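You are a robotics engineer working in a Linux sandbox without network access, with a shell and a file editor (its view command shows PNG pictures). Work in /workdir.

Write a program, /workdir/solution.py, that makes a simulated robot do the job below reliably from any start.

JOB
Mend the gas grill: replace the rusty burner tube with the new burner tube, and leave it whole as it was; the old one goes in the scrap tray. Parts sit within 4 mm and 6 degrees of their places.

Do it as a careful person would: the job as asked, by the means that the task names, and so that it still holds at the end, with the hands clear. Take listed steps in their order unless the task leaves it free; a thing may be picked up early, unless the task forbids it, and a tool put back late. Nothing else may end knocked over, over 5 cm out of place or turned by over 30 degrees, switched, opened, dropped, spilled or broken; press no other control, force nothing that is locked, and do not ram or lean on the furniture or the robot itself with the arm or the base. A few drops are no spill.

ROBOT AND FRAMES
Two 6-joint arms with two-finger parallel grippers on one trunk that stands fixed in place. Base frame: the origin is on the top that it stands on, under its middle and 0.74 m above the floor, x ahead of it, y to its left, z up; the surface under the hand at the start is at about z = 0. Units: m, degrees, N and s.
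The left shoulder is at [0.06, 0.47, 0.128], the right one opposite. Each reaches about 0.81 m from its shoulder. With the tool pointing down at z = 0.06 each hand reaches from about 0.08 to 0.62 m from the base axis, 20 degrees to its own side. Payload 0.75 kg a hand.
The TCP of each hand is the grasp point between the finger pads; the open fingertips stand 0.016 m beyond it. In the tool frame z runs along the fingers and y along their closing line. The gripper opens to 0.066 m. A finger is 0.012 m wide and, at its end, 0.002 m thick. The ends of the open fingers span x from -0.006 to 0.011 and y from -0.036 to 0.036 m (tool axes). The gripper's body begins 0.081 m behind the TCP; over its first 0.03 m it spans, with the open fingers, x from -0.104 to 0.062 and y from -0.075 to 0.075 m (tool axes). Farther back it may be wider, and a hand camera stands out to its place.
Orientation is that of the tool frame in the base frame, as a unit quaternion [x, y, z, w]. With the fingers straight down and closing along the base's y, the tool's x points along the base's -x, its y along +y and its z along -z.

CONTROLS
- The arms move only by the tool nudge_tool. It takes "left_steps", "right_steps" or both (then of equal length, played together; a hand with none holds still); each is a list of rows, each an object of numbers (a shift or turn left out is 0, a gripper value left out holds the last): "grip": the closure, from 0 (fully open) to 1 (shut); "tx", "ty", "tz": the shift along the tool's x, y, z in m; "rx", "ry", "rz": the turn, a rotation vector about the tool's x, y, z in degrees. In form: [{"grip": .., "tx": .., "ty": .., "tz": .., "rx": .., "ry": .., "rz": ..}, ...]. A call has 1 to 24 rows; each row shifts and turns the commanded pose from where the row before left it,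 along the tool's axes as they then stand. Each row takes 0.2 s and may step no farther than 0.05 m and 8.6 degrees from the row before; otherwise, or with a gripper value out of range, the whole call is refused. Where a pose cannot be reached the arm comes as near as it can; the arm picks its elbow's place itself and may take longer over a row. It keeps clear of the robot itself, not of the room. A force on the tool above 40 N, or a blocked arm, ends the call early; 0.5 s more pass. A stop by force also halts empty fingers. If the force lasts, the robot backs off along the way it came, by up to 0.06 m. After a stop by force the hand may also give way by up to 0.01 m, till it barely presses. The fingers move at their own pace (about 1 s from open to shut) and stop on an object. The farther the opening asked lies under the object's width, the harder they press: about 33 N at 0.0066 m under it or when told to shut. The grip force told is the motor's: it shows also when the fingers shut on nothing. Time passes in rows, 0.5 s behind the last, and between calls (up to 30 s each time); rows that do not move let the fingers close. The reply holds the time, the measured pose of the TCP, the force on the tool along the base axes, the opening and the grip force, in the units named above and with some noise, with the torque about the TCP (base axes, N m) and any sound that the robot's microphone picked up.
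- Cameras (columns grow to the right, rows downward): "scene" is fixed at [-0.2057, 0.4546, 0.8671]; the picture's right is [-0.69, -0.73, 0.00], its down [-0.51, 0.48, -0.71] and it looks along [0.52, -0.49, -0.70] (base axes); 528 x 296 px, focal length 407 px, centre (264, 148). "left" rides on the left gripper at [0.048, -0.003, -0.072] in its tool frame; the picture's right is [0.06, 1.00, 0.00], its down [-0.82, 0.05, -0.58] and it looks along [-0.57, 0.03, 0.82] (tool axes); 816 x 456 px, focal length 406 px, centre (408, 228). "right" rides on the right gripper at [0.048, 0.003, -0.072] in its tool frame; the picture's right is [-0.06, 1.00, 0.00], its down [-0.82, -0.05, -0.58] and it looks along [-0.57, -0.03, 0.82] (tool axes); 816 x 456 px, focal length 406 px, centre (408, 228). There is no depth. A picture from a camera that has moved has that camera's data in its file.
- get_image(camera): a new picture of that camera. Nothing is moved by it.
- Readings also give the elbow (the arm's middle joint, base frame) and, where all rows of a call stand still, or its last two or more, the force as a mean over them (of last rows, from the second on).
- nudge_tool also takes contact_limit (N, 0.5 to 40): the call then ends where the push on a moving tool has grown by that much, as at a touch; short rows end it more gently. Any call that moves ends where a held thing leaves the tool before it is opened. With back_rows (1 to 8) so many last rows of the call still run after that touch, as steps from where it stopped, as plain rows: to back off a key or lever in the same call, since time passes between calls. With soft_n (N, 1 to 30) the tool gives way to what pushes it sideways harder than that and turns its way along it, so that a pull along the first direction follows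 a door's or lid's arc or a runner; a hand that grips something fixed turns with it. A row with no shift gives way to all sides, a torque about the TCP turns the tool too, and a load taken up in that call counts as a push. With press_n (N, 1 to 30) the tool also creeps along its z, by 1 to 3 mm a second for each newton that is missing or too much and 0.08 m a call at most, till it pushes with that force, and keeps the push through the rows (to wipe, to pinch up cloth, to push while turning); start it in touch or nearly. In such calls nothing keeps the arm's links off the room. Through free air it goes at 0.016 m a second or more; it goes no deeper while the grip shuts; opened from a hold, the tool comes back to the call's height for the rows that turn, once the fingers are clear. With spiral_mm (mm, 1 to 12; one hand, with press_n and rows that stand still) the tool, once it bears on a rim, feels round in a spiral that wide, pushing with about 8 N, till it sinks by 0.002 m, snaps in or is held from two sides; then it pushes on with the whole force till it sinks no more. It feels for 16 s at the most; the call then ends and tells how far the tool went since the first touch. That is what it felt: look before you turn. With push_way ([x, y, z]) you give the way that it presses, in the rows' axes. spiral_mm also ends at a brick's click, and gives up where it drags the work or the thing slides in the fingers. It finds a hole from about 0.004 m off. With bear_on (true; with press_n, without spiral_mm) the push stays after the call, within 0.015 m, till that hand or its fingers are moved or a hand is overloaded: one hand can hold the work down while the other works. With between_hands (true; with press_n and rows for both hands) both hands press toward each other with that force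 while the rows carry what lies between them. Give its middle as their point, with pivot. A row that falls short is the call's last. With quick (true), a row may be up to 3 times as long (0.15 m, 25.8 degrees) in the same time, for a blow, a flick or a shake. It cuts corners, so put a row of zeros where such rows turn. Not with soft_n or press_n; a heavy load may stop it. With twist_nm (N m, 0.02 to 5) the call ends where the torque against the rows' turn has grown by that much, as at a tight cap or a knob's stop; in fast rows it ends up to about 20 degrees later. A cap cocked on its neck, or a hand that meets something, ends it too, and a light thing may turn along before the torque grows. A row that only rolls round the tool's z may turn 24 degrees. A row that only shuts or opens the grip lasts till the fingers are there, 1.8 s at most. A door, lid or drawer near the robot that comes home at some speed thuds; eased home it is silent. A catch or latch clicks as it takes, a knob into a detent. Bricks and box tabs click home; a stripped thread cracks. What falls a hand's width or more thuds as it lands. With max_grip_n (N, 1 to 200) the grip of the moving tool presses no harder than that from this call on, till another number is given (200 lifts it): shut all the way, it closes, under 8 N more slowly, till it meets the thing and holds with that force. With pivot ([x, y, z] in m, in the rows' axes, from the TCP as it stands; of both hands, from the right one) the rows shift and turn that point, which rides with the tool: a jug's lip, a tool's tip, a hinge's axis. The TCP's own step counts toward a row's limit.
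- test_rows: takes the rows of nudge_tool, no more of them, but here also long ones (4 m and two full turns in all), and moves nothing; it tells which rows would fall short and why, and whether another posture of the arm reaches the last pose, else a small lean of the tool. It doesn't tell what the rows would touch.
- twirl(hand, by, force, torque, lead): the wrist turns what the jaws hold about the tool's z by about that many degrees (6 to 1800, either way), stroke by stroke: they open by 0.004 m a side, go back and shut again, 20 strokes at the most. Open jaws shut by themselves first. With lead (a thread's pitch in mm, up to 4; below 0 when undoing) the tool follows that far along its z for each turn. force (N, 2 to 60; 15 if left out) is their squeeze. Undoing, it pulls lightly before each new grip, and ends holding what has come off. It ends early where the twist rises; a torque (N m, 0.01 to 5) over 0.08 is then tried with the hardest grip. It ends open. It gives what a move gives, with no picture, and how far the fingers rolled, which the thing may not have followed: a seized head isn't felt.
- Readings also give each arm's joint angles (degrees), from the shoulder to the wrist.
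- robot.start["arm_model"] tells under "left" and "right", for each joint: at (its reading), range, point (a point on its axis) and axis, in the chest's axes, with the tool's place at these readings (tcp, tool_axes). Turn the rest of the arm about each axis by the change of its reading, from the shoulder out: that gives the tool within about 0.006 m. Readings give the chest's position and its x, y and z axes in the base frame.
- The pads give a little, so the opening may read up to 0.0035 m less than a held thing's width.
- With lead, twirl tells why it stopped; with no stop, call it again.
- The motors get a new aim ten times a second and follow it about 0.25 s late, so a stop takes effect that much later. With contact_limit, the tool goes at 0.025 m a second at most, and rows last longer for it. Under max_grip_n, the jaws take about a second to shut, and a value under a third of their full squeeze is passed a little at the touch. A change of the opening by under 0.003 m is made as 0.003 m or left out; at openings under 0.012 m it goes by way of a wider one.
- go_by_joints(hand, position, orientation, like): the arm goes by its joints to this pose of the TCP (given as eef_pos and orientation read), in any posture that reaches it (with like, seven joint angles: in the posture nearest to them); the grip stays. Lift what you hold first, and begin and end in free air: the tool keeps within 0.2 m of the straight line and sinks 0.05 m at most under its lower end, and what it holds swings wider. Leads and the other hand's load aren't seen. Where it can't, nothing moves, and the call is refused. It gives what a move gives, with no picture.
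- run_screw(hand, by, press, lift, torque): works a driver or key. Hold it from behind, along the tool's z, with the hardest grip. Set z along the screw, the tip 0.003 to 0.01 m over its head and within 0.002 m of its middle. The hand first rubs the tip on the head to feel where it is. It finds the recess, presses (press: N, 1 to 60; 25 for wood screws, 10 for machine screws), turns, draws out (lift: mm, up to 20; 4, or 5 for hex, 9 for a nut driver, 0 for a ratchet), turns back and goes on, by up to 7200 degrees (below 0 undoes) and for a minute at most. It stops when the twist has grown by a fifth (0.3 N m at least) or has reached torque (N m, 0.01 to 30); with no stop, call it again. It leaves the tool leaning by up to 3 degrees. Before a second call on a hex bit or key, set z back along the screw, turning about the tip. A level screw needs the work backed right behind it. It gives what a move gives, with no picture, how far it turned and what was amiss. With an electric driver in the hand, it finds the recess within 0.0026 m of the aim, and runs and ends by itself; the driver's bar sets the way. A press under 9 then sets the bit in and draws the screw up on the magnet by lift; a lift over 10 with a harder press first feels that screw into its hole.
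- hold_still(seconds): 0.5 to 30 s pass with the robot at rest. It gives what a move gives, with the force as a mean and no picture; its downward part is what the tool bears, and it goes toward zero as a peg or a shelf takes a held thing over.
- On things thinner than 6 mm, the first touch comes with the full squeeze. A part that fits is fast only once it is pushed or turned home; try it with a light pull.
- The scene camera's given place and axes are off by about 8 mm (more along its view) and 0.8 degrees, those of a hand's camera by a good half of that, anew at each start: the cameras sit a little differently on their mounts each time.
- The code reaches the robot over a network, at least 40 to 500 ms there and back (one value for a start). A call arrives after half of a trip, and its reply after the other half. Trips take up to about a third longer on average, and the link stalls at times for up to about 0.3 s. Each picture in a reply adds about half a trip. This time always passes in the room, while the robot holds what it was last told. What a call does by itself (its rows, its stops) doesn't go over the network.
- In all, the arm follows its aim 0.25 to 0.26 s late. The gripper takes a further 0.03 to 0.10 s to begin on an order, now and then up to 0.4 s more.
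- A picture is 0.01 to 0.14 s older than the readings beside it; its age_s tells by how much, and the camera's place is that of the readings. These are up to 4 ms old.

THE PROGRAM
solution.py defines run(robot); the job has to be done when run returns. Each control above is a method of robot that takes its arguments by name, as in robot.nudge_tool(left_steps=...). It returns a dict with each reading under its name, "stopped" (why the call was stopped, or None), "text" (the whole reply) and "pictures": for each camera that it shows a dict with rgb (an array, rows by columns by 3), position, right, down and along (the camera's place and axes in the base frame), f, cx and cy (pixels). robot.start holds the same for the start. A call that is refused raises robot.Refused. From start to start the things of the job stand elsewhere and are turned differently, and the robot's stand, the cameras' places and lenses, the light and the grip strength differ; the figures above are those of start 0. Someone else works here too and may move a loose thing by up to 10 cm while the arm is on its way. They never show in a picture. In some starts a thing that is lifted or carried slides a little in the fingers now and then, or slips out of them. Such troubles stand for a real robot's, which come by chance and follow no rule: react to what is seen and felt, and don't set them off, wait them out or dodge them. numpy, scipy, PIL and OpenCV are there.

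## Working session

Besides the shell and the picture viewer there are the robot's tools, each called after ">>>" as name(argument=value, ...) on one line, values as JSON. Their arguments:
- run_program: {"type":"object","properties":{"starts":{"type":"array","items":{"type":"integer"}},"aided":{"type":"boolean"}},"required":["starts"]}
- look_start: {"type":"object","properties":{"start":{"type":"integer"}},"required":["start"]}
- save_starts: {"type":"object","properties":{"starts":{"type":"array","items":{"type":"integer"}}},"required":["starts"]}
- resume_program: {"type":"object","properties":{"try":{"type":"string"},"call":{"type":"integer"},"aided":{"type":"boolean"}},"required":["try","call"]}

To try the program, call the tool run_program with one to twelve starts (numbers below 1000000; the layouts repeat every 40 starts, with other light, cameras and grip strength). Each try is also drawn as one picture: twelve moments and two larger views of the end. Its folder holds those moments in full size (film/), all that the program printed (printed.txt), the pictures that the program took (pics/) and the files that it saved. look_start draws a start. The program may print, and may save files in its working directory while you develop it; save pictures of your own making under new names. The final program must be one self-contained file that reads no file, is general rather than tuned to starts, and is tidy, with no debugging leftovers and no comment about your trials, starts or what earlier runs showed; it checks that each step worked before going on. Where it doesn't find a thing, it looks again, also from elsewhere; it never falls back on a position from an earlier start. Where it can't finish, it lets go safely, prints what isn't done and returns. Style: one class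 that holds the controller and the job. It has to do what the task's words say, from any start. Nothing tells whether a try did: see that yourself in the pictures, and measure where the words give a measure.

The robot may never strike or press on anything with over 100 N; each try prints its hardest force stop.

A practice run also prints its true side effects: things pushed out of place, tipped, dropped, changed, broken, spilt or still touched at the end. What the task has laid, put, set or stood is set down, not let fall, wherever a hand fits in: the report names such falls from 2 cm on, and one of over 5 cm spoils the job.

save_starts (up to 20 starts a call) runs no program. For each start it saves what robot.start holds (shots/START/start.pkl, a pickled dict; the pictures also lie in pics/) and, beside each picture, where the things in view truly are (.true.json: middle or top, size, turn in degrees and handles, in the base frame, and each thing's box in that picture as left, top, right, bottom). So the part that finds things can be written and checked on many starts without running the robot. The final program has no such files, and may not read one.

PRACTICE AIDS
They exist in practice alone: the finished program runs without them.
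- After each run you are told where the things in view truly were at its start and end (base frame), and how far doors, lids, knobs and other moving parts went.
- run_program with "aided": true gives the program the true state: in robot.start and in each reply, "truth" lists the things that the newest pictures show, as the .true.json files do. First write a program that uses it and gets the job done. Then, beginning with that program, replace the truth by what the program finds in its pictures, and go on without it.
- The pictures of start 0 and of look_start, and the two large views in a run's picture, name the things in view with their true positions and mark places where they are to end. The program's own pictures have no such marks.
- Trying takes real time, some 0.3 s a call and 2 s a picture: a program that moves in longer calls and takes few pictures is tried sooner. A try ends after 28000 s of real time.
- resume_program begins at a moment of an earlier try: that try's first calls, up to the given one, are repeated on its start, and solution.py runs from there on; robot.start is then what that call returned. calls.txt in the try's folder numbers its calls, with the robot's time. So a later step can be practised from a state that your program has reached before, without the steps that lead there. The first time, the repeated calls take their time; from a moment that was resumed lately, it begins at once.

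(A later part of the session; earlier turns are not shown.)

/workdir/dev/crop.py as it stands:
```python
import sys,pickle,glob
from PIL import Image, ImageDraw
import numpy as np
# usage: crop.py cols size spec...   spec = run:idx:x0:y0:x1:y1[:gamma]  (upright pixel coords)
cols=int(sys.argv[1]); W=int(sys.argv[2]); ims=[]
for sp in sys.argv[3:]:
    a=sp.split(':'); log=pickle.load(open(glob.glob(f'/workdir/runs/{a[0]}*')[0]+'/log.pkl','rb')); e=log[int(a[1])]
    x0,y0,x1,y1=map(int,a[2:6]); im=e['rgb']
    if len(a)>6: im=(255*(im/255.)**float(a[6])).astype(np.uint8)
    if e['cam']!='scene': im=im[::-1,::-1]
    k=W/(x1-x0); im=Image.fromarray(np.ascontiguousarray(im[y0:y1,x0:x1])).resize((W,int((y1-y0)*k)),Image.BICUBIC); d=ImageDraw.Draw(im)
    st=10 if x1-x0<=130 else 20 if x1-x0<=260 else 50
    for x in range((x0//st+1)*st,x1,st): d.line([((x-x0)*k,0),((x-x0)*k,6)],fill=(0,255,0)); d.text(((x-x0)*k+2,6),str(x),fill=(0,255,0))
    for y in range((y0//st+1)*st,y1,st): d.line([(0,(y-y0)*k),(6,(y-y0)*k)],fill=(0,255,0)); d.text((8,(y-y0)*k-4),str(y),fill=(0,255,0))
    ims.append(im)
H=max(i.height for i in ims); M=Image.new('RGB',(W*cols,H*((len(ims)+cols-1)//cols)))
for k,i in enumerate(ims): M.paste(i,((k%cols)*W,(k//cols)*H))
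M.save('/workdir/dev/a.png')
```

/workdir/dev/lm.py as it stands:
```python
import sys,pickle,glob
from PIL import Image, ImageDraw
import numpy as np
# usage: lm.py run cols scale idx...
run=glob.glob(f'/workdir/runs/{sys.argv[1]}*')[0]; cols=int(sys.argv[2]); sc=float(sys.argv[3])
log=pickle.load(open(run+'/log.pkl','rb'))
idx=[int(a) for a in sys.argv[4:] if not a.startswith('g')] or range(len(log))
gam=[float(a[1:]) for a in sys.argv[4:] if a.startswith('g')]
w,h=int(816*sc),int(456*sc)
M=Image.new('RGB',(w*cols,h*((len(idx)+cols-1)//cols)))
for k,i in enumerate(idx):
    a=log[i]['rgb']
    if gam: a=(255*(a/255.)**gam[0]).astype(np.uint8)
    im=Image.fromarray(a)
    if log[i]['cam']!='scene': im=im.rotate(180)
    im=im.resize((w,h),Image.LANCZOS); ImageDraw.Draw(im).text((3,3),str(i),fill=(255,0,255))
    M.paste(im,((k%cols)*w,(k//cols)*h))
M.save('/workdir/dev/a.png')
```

```bash
cd /workdir && cat runs/009*/printed.txt
```

```text
go 3.4 cmd z 250.0 dq [-0.49 -0.06  0.76  0.86 -0.09  0.2 ] e [-1.6  0.9 -3.3] [-5.1, -0.6, -2.7]
down 5.0 cmd z 100.0 dq [-0.38  0.12 -0.47  0.93  0.51 -0.25] e [0.4 0.1 1.4] [0.7, 0.1, 0.9]
hold 6.1 cmd z 100.0 dq [-0.33  0.24 -0.44  0.95  0.24 -0.21] e [ 1.2 -0.3  0.2] [0.3, -0.3, 1.2]
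hold 7.7 cmd z 100.0 dq [-0.3   0.3  -0.43  0.93  0.29 -0.17] e [ 1.  -0.5 -0.3] [0.1, -0.5, 0.4]
hold 10.3 cmd z 100.0 dq [-0.29  0.33 -0.35  0.91  0.3  -0.16] e [ 0.6 -0.6 -0.9] [1.3, 0.2, 0.7]
hold 14.8 cmd z 100.0 dq [-0.31  0.4  -0.29  1.01  0.3  -0.2 ] e [ 0.3 -0.8 -1.8] [-0.2, 0.2, 0.2]
hold 23.4 cmd z 100.0 dq [-0.28  0.47 -0.17  0.99  0.22 -0.18] e [ 0. -1. -3.] [-0.4, -0.1, 1.0]
d2 24.2 cmd z 98.0 dq [-0.3   0.39 -0.29  1.01  0.3  -0.2 ] e [ 0.3 -0.9 -1.8] [2.0, -0.2, 1.0]
d2 25.0 cmd z 96.0 dq [-0.3   0.27 -0.43  1.03  0.45 -0.21] e [ 0.5 -0.9  0. ] [1.7, 1.2, 1.7]
d2 25.8 cmd z 94.0 dq [-0.27  0.27 -0.68  1.05  0.58 -0.18] e [ 1.3 -1.1  1.2] [-0.2, 0.1, 0.4]
d2 26.6 cmd z 92.0 dq [-0.27  0.16 -0.47  1.05  0.49 -0.19] e [ 0.7 -1.2  1.1] [0.7, 0.2, 1.5]
d2 27.4 cmd z 90.0 dq [-0.27  0.27 -0.68  1.05  0.58 -0.2 ] e [ 1.3 -1.1  1.2] [0.9, 0.1, 1.8]
d2 28.2 cmd z 88.0 dq [-0.28  0.16 -0.46  1.05  0.48 -0.22] e [ 0.7 -1.1  1. ] [-0.2, -0.1, 1.9]
d2 29.0 cmd z 86.0 dq [-0.28  0.11 -0.48  1.08  0.43 -0.23] e [ 1.  -1.1  1.5] [1.9, 0.2, 0.5]
d2 29.8 cmd z 84.0 dq [-0.28  0.03 -0.36  1.08  0.39 -0.23] e [ 0.6 -1.2  1.6] [0.2, 0.3, 2.1]
d2 30.6 cmd z 82.0 dq [-0.28 -0.01 -0.42  1.08  0.49 -0.24] e [ 0.6 -1.2  2.2] [0.1, 1.2, 1.1]
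d2 31.4 cmd z 80.0 dq [-0.26  0.13 -0.54  1.06  0.58 -0.21] e [ 0.8 -1.3  1.6] [0.5, -0.3, 1.2]
u2 32.2 cmd z 82.0 dq [-0.26  0.26 -0.31  1.06  0.22 -0.21] e [ 0.8 -1.3 -0.6] [-1.9, -0.4, 0.0]
u2 33.0 cmd z 84.0 dq [-0.25  0.44 -0.12  1.02  0.09 -0.2 ] e [ 0.2 -1.3 -3. ] [-0.8, -0.4, 0.0]
u2 33.8 cmd z 86.0 dq [-0.28  0.46  0.17  1.09  0.01 -0.25] e [-1.  -1.5 -4.7] [-2.1, -0.8, -0.8]
u2 34.8 cmd z 88.0 dq [-0.26  0.63  0.17  1.05  0.07 -0.32] e [-1.3 -1.6 -6.1] [-2.7, -0.2, -1.4]
u2 35.6 cmd z 90.0 dq [-0.24  0.75  0.02  1.05  0.11 -0.29] e [-0.7 -1.7 -6.3] [-1.7, -1.1, -0.6]
u2 36.4 cmd z 92.0 dq [-0.25  0.85  0.21  1.01  0.04 -0.29] e [-1.5 -1.6 -8.1] [-2.3, -0.3, -1.1]
u2 37.2 cmd z 94.0 dq [-0.28  0.98  0.03  1.1   0.22 -0.34] e [-1.3 -1.6 -8.3] [-2.7, -0.2, -1.0]
u2 38.0 cmd z 96.0 dq [-0.22  1.11  0.08  0.94  0.24 -0.23] e [-1.7 -1.7 -9.6] [-2.2, -0.4, -1.5]
u2 38.8 cmd z 98.0 dq [-0.26  1.11  0.3   1.06  0.05 -0.3 ] e [ -2.   -1.8 -10.7] [-1.6, -0.5, -1.8]
u2 39.6 cmd z 100.0 dq [-0.25  1.2   0.45  1.04 -0.08 -0.28] e [ -2.3  -1.9 -12.2] [0.5, -0.4, -1.5]
u2 40.4 cmd z 102.0 dq [-0.24  1.28  0.59  1.02 -0.19 -0.27] e [ -2.6  -1.9 -13.6] [-0.5, 0.1, -1.7]
u2 41.2 cmd z 104.0 dq [-0.21  1.35  0.29  0.92 -0.1  -0.2 ] e [ -1.5  -1.7 -12.7] [-0.1, -0.3, -0.9]
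u2 42.0 cmd z 106.0 dq [-0.25  1.5   0.23  0.99  0.07 -0.26] e [ -1.8  -1.6 -13.6] [-0.5, -0.4, -1.3]
u2 42.8 cmd z 108.0 dq [-0.24  1.59  0.4   0.97 -0.08 -0.24] e [ -2.1  -1.7 -15.2] [-0.8, 0.6, -2.3]
hold 43.9 cmd z 108.0 dq [-0.24  1.55  0.32  0.97  0.03 -0.24] e [ -2.1  -1.7 -14.5] [0.8, 0.3, -1.6]
hold 45.5 cmd z 108.0 dq [-0.23  1.48  0.31  0.99  0.01 -0.23] e [ -1.9  -1.8 -13.8] [1.8, 0.0, -1.0]
hold 48.0 cmd z 108.0 dq [-0.24  1.4   0.28  1.01  0.   -0.24] e [ -1.7  -1.8 -13. ] [0.2, 0.4, -1.3]
hold 52.6 cmd z 108.0 dq [-0.22  1.33  0.07  0.92  0.15 -0.09] e [ -1.2  -1.5 -11.4] [-0.6, 0.3, -1.1]
hold 61.2 cmd z 108.0 dq [-0.17  1.2  -0.09  0.84  0.19 -0.13] e [-0.5 -1.6 -9.5] [0.4, 0.0, -1.3]
u50 62.2 cmd z 158.0 dq [-0.25  1.62  0.71  0.91 -0.2  -0.1 ] e [ -1.3  -1.3 -17.1] [0.5, 0.7, -1.7]
hold 63.3 cmd z 158.0 dq [-0.19  1.55  0.62  0.8  -0.06 -0.14] e [ -1.4  -1.5 -16.1] [0.9, 0.5, -1.2]
hold 64.9 cmd z 158.0 dq [-0.19  1.48  0.68  0.82 -0.16 -0.15] e [ -1.3  -1.5 -15.8] [1.4, 1.1, -0.8]
hold 67.5 cmd z 158.0 dq [-0.18  1.43  0.55  0.84 -0.09 -0.14] e [ -1.   -1.6 -14.7] [0.6, 0.8, -1.3]
hold 72.1 cmd z 158.0 dq [-0.22  1.39  0.29  0.86  0.1  -0.17] e [ -0.7  -1.3 -13. ] [1.8, -0.4, -0.7]
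hold 80.7 cmd z 158.0 dq [-0.16  1.08  0.39  0.8  -0.06 -0.11] e [ -0.6  -1.6 -11. ] [0.5, 0.6, -1.0]
x-1 81.5 cmd z 158.0 dq [-0.14  1.3   0.03  0.8   0.09 -0.09] e [  0.4  -1.6 -10.9] [0.8, 1.0, -1.0]
x-1 82.3 cmd z 158.0 dq [-0.12  1.51 -0.33  0.8   0.24 -0.07] e [  1.4  -1.6 -10.8] [3.4, 1.2, -0.2]
x-1 83.1 cmd z 158.0 dq [-0.14  1.67 -0.4   0.88  0.39 -0.1 ] e [  1.2  -1.7 -11.7] [5.8, 1.4, 0.2]
x-1 83.9 cmd z 158.0 dq [-0.16  1.66 -0.3   0.86  0.42 -0.11] e [  0.7  -1.6 -12.1] [5.2, 1.4, 1.0]
x-1 84.7 cmd z 158.0 dq [-0.11  1.76 -0.41  0.84  0.54 -0.07] e [  0.8  -1.9 -12.3] [5.6, 1.1, 0.7]
x-1 85.5 cmd z 158.0 dq [-0.08  1.66 -0.46  0.86  0.58 -0.04] e [  0.9  -2.2 -11.2] [5.1, 0.2, 1.0]
x-1 86.2 cmd z 158.0 dq [-0.06  1.78 -0.65  0.84  0.76 -0.01] e [  1.1  -2.3 -11.2] [6.0, 0.4, 1.1]
x-1 87.0 cmd z 158.0 dq [-0.05  1.69 -0.55  0.86  0.64 -0.01] e [  1.1  -2.4 -10.9] [5.1, 1.2, 0.1]
x+1 87.8 cmd z 158.0 dq [-0.03  1.42 -0.15  0.77  0.38  0.02] e [  0.3  -2.4 -10.8] [3.2, 0.1, 0.1]
x+1 88.7 cmd z 158.0 dq [-0.06  1.22  0.11  0.77  0.31 -0.01] e [ -0.6  -2.3 -10.6] [-2.5, 0.0, -1.3]
x+1 89.5 cmd z 158.0 dq [-0.11  0.94  0.23  0.82  0.14 -0.06] e [-0.6 -2.1 -8.9] [-1.3, -0.6, -1.5]
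x+1 90.2 cmd z 158.0 dq [-0.11  0.83  0.19  0.84  0.17 -0.06] e [-0.6 -2.2 -7.8] [-3.3, -0.6, -1.2]
x+1 91.0 cmd z 158.0 dq [-0.15  0.58  0.17  0.79  0.08 -0.1 ] e [-0.4 -1.6 -5.7] [-3.4, 0.5, -1.7]
x+1 91.8 cmd z 158.0 dq [-0.15  0.43  0.19  0.79  0.22 -0.09] e [-1.  -1.7 -4.5] [-4.2, -0.5, -1.4]
x+1 92.6 cmd z 158.0 dq [-0.18  0.2   0.34  0.83  0.07 -0.13] e [-1.2 -1.6 -3.4] [-4.6, -1.5, -0.9]
x+1 93.4 cmd z 158.0 dq [-0.21  0.15  0.3   0.85  0.04 -0.15] e [-1.  -1.4 -2.8] [-4.5, -0.8, -1.7]
x+1 94.2 cmd z 158.0 dq [-0.25  0.21  0.22  0.85  0.06 -0.19] e [-0.8 -1.  -2.9] [-3.9, -0.8, -1.9]
x+1 95.0 cmd z 158.0 dq [-0.25  0.31  0.13  0.85  0.06 -0.19] e [-0.4 -0.9 -3.2] [-4.7, -1.5, -2.1]
y-1 95.8 cmd z 158.0 dq [-0.36  0.38  0.03  0.85  0.09 -0.07] e [-0.2  0.  -3.3] [-3.9, -0.4, -0.1]
y-1 96.6 cmd z 158.0 dq [-0.33  0.42  0.    0.85  0.07 -0.16] e [ 0.  -0.2 -3.5] [-1.6, 0.2, 0.1]
y-1 97.4 cmd z 158.0 dq [-0.27  0.47 -0.06  0.74  0.06 -0.08] e [ 0.3 -0.3 -3.6] [-2.2, -1.1, -1.3]
y-1 98.2 cmd z 158.0 dq [-0.32  0.41  0.01  0.74  0.04 -0.14] e [ 0.   0.1 -3.5] [-0.8, -0.7, 0.6]
y-1 99.1 cmd z 158.0 dq [-0.3   0.48 -0.09  0.74  0.08 -0.12] e [ 0.3  0.  -3.5] [-1.5, -0.6, 0.0]
y-1 99.9 cmd z 158.0 dq [-0.2   0.58 -0.23  0.72  0.23 -0.01] e [ 0.5 -0.8 -3.6] [1.1, 0.3, 1.2]
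y-1 100.9 cmd z 158.0 dq [-0.23  0.65 -0.35  0.72  0.28 -0.04] e [ 0.8 -0.5 -3.6] [1.1, -0.3, 0.4]
y-1 101.7 cmd z 158.0 dq [-0.16  0.61 -0.27  0.72  0.23 -0.09] e [ 0.7 -1.1 -3.7] [1.1, 0.3, 0.9]
y+1 102.5 cmd z 158.0 dq [-0.03  0.58 -0.19  0.72  0.19  0.04] e [ 0.7 -2.2 -3.8] [0.4, -0.5, 0.6]
y+1 103.3 cmd z 158.0 dq [ 0.09  0.54 -0.14  0.72  0.17  0.16] e [ 0.7 -3.2 -3.8] [0.5, 0.0, -0.2]
y+1 104.1 cmd z 158.0 dq [ 0.18  0.52 -0.08  0.72  0.13  0.25] e [ 0.7 -4.  -3.9] [-1.2, -0.6, -0.5]
y+1 104.9 cmd z 158.0 dq [ 0.11  0.47 -0.02  0.84  0.14  0.17] e [ 0.4 -3.8 -3.8] [1.4, -0.1, 0.5]
y+1 105.7 cmd z 158.0 dq [0.18 0.43 0.07 0.84 0.1  0.24] e [ 0.3 -4.4 -3.9] [-0.9, 0.4, 0.1]
y+1 106.5 cmd z 158.0 dq [0.06 0.42 0.1  0.83 0.08 0.23] e [ 0.1 -3.4 -4. ] [-1.0, 0.1, 0.2]
y+1 107.3 cmd z 158.0 dq [0.12 0.4  0.13 0.83 0.07 0.29] e [ 0.1 -3.9 -4. ] [-0.5, -0.6, -0.4]
y+1 108.1 cmd z 158.0 dq [-0.03  0.36  0.18  0.83  0.07  0.14] e [-0.3 -2.7 -3.9] [-2.9, -1.7, -0.5]
y+1 108.9 cmd z 158.0 dq [-0.03  0.31  0.27  0.83  0.02  0.15] e [-0.5 -2.8 -4. ] [-2.9, -0.6, -0.4]
y+1 109.7 cmd z 158.0 dq [0.02 0.38 0.05 0.71 0.16 0.2 ] e [-0.1 -2.7 -3.4] [-4.6, -0.3, -0.3]
hold 112.3 cmd z 158.0 dq [-0.06  0.49 -0.18  0.71  0.28  0.13] e [ 0.3 -2.  -3.1] [-4.1, -0.9, -1.1]
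hold 120.9 cmd z 158.0 dq [-0.09  0.61 -0.42  0.71  0.4   0.1 ] e [ 0.8 -1.6 -2.9] [-2.9, -0.8, -0.2]
```

```bash
cd /workdir && python3 dev/crop.py 2 800 008:7:130:310:380:430:0.8 008:7:480:330:730:456:0.8 008:10:110:240:260:440:0.5 008:10:570:270:770:456:0.5 007:8:150:0:400:140:0.8 007:8:400:0:650:140:0.8; cp dev/a.png dev/b.png; python3 dev/lm.py 008 2 0.8 13 14 15 16 17 19 g0.6
```

```text
(no output)
```

View /workdir/dev/b.png

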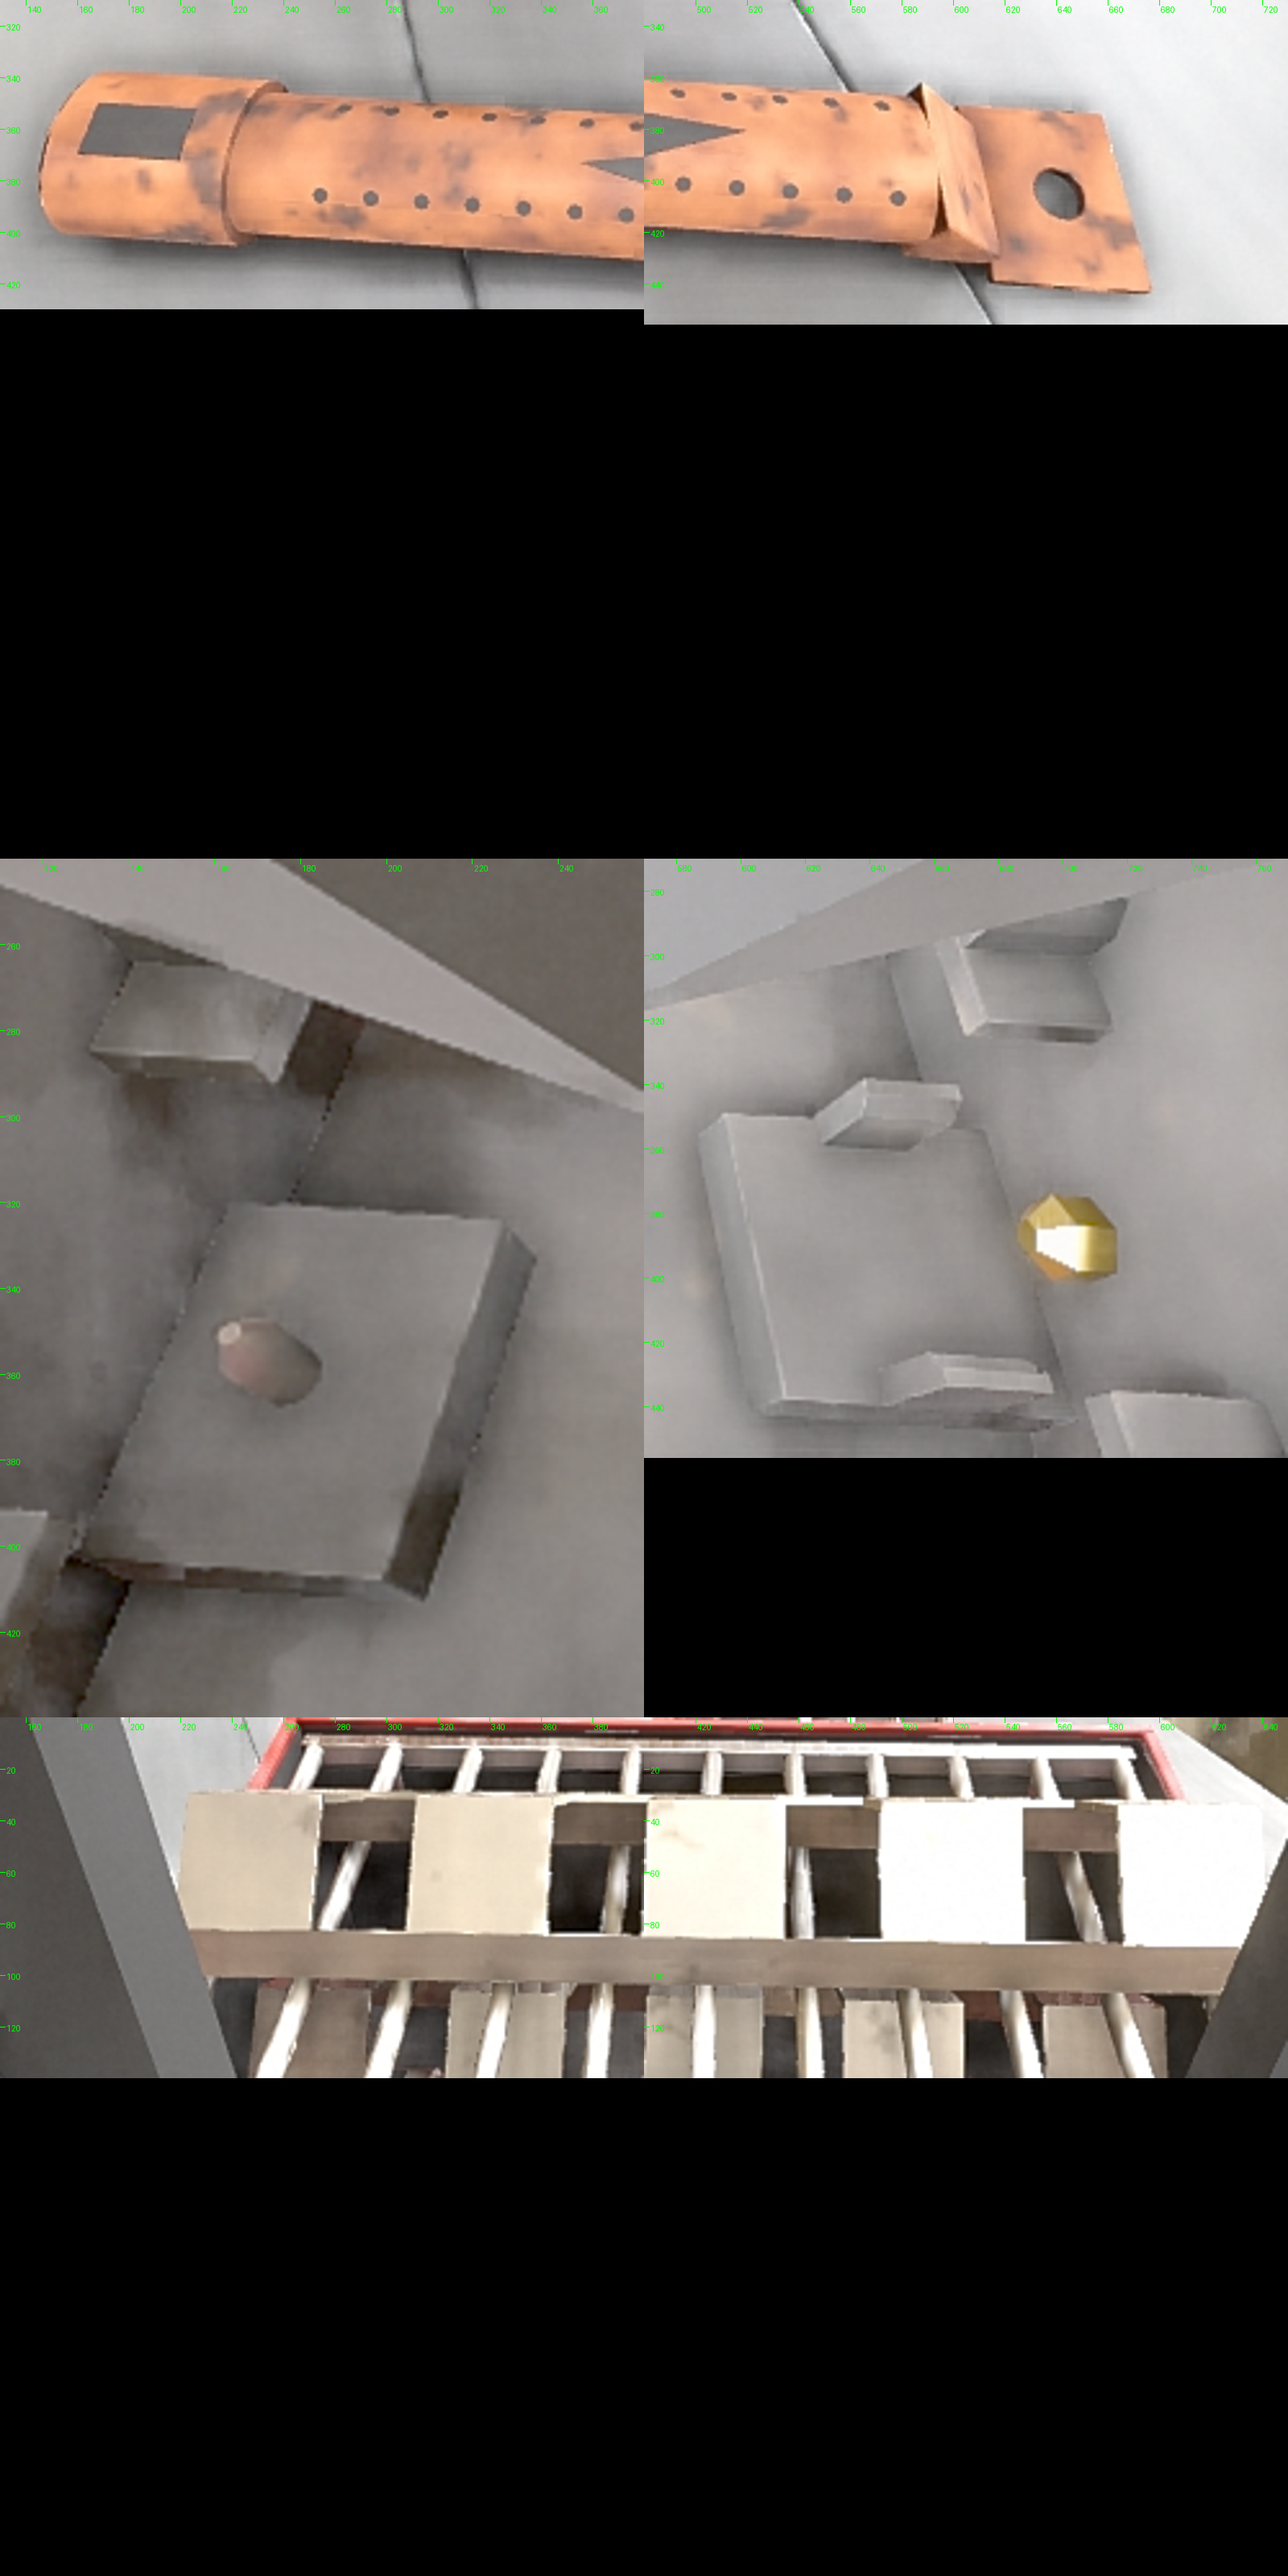

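```bash
cd /workdir; ls; ls dev runs; cat dev/explib.py dev/kin0.py
```

```text
dev
pics
runs
shots
solution.py
start0
dev:
Ts005.pkl
a.png
b.png
crop.py
dv.py
e1.py
e2.py
e3.py
e4.py
e5.py
explib.py
f1.py
f2.py
f3.py
f4.py
kin0.py
lm.py
m0.png
m12.png
m24.png
m36.png
mont.py
reach.py
tab.py
tab.txt
tab2.py
vis0.py
vis1.py

runs:
002_start1
004_start0
005_start32
006_start32
007_start32
008_start32
009_start32
import numpy as np, pickle, time
from scipy.spatial.transform import Rotation as Rot
def T_(p,R=None):
    T=np.eye(4); T[:3,3]=p
    if R is not None: T[:3,:3]=R.as_matrix() if isinstance(R,Rot) else R
    return T
def pose(r,h): return T_(r[h+'_eef_pos'], Rot.from_quat(r[h+'_orientation']))
def down(yaw,pitch=0,roll=0): return (Rot.from_euler('z',yaw,degrees=True)*Rot.from_euler('y',-pitch,degrees=True)*Rot.from_euler('x',roll,degrees=True)*Rot.from_quat([0,1,0,0])).as_matrix()
def Rz(a): return Rot.from_euler('z',a,degrees=True).as_matrix()
class X:
    def __init__(s,robot):
        s.robot=robot; s.r=robot.start; s.log=[]
        s.cmd={h:pose(s.r,h) for h in ('left','right')}
    def extra(s,r):
        return [l for l in r['text'].split('\n') if not l.startswith(('t:','left_','right_','chest','left joints','right joints'))]
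    def move(s,h,T,step=0.03,grip=None,**kw):
        T0=s.cmd[h]; R0=Rot.from_matrix(T0[:3,:3]); R=Rot.from_matrix(T[:3,:3]); d=T[:3,3]-T0[:3,3]
        rv=(R0.inv()*R).as_rotvec()
        n=int(max(1,np.ceil(np.linalg.norm(d)/step),np.ceil(np.degrees(np.linalg.norm(rv))/8)))
        rows=[]
        for i in range(n):
            Ri=R0*Rot.from_rotvec(rv*i/n)
            t=Ri.inv().apply(d/n); w=np.degrees(rv/n)
            rows.append(dict(tx=t[0],ty=t[1],tz=t[2],rx=w[0],ry=w[1],rz=w[2]))
        if grip is not None: rows[0]['grip']=grip
        for k in range(0,n,24):
            r=s.robot.nudge_tool(**{h+'_steps':rows[k:k+24]},**kw)
            if r['stopped']: break
        s.r=r; s.cmd[h]=T.copy()
        M=pose(r,h); e=M[:3,3]-T[:3,3]; er=np.degrees(Rot.from_matrix(M[:3,:3]@T[:3,:3].T).as_rotvec())
        print(h,'t',r['t'],'to',np.round(T[:3,3],3),'err',np.round(e*1e3,1),np.round(er,1),'F',r[h+'_ft_force'],'op',r[h+'_opening'],r[h+'_grip_force'],r['stopped'],s.extra(r))
        if r['stopped'] or np.linalg.norm(e)>0.02 or np.linalg.norm(er)>4: s.cmd[h]=M
        return r
    def grip(s,h,g,**kw):
        r=s.robot.nudge_tool(**{h+'_steps':[dict(grip=g)]},**kw); s.r=r
        print(h,'grip',g,'t',r['t'],'op',r[h+'_opening'],r[h+'_grip_force'],'F',r[h+'_ft_force'],r['stopped'],s.extra(r))
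        return r
    def snap(s,c):
        r=s.robot.get_image(camera=c); e=dict(r['pictures'][c]); e['cam']=c; e['truth']=r.get('truth'); e['r']={k:v for k,v in s.r.items() if k not in('pictures','truth')}
        s.log.append(e); print('snap',len(s.log)-1,c); return e
    def save(s): pickle.dump(s.log,open('log.pkl','wb'))
    def thing(s,name,f=lambda t:True):
        tr=s.robot.start['truth']
        tr=tr['things'] if isinstance(tr,dict) else tr
        return [t for t in tr if t['name']==name and 'centre' in t and f(t)]
JI=[0,1,3,4,5,6]
class Arm:
    def __init__(s,st,h,dq):
        s.m=st['arm_model'][h]; s.c=st['chest position']; s.dq=np.array(dq,float); s.h=h
    def fk(s,q,jac=False):
        m=s.m; T=T_(s.c); ax=[]
        for k,j in enumerate(JI):
            p=np.array(m['point'][j]); a=np.array(m['axis'][j]); a/=np.linalg.norm(a)
            ax.append((T[:3,:3]@p+T[:3,3],T[:3,:3]@a))
            T=T@T_(p,Rot.from_rotvec(a*np.radians(q[k]-m['at'][j])))@T_(-p)
        T=T@T_(m['tcp'],Rot.from_matrix(np.array(m['tool_axes']).T))
        if jac: return T,np.array([np.r_[np.cross(a,T[:3,3]-p),a] for p,a in ax]).T
        return T
    def ik(s,T,q):
        q=np.array(q,float)
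        for it in range(60):
            A,J=s.fk(q,True); e=np.r_[T[:3,3]-A[:3,3],Rot.from_matrix(T[:3,:3]@A[:3,:3].T).as_rotvec()]
            if np.abs(e).max()<1e-6: break
            d=np.degrees(np.linalg.solve(J.T@J+1e-5*np.eye(6),J.T@e)); q+=d*min(1,20/np.abs(d).max())
        return q
    def read(s,T,q): return s.fk(s.ik(T,q+s.dq)-s.dq)
class Y(X):
    def setup(s,h,dq,G): s.arm=Arm(s.robot.start,h,dq); s.h=h; s.G=G
    def q(s): return np.array(s.r[s.h+'_joint angles'])[JI]
    def true(s):
        q=s.q(); return s.arm.fk(q+s.arm.dq)@np.linalg.inv(s.arm.fk(q))@pose(s.r,s.h)
    def go(s,p,yaw,pitch=0,roll=0,fine=0,**kw):
        T=s.arm.read(s.G@T_(p,down(yaw,pitch,roll)),s.q()); r=s.move(s.h,T,**kw)
        for i in range(fine):
            M=pose(s.r,s.h); e=T[:3,3]-M[:3,3]
            if np.linalg.norm(e)<0.0007: break
            C=s.cmd[s.h].copy(); C[:3,3]+=e; C[:3,:3]=T[:3,:3]@M[:3,:3].T@C[:3,:3]; s.move(s.h,C)
        L=np.linalg.inv(s.G)@s.true(); print('   at',np.round(L[:3,3]*1e3,1),np.round(np.degrees(Rot.from_matrix(L[:3,:3]@down(yaw,pitch,roll).T).as_rotvec()),1),s.r[s.h+'_joint angles'])
        return r
```

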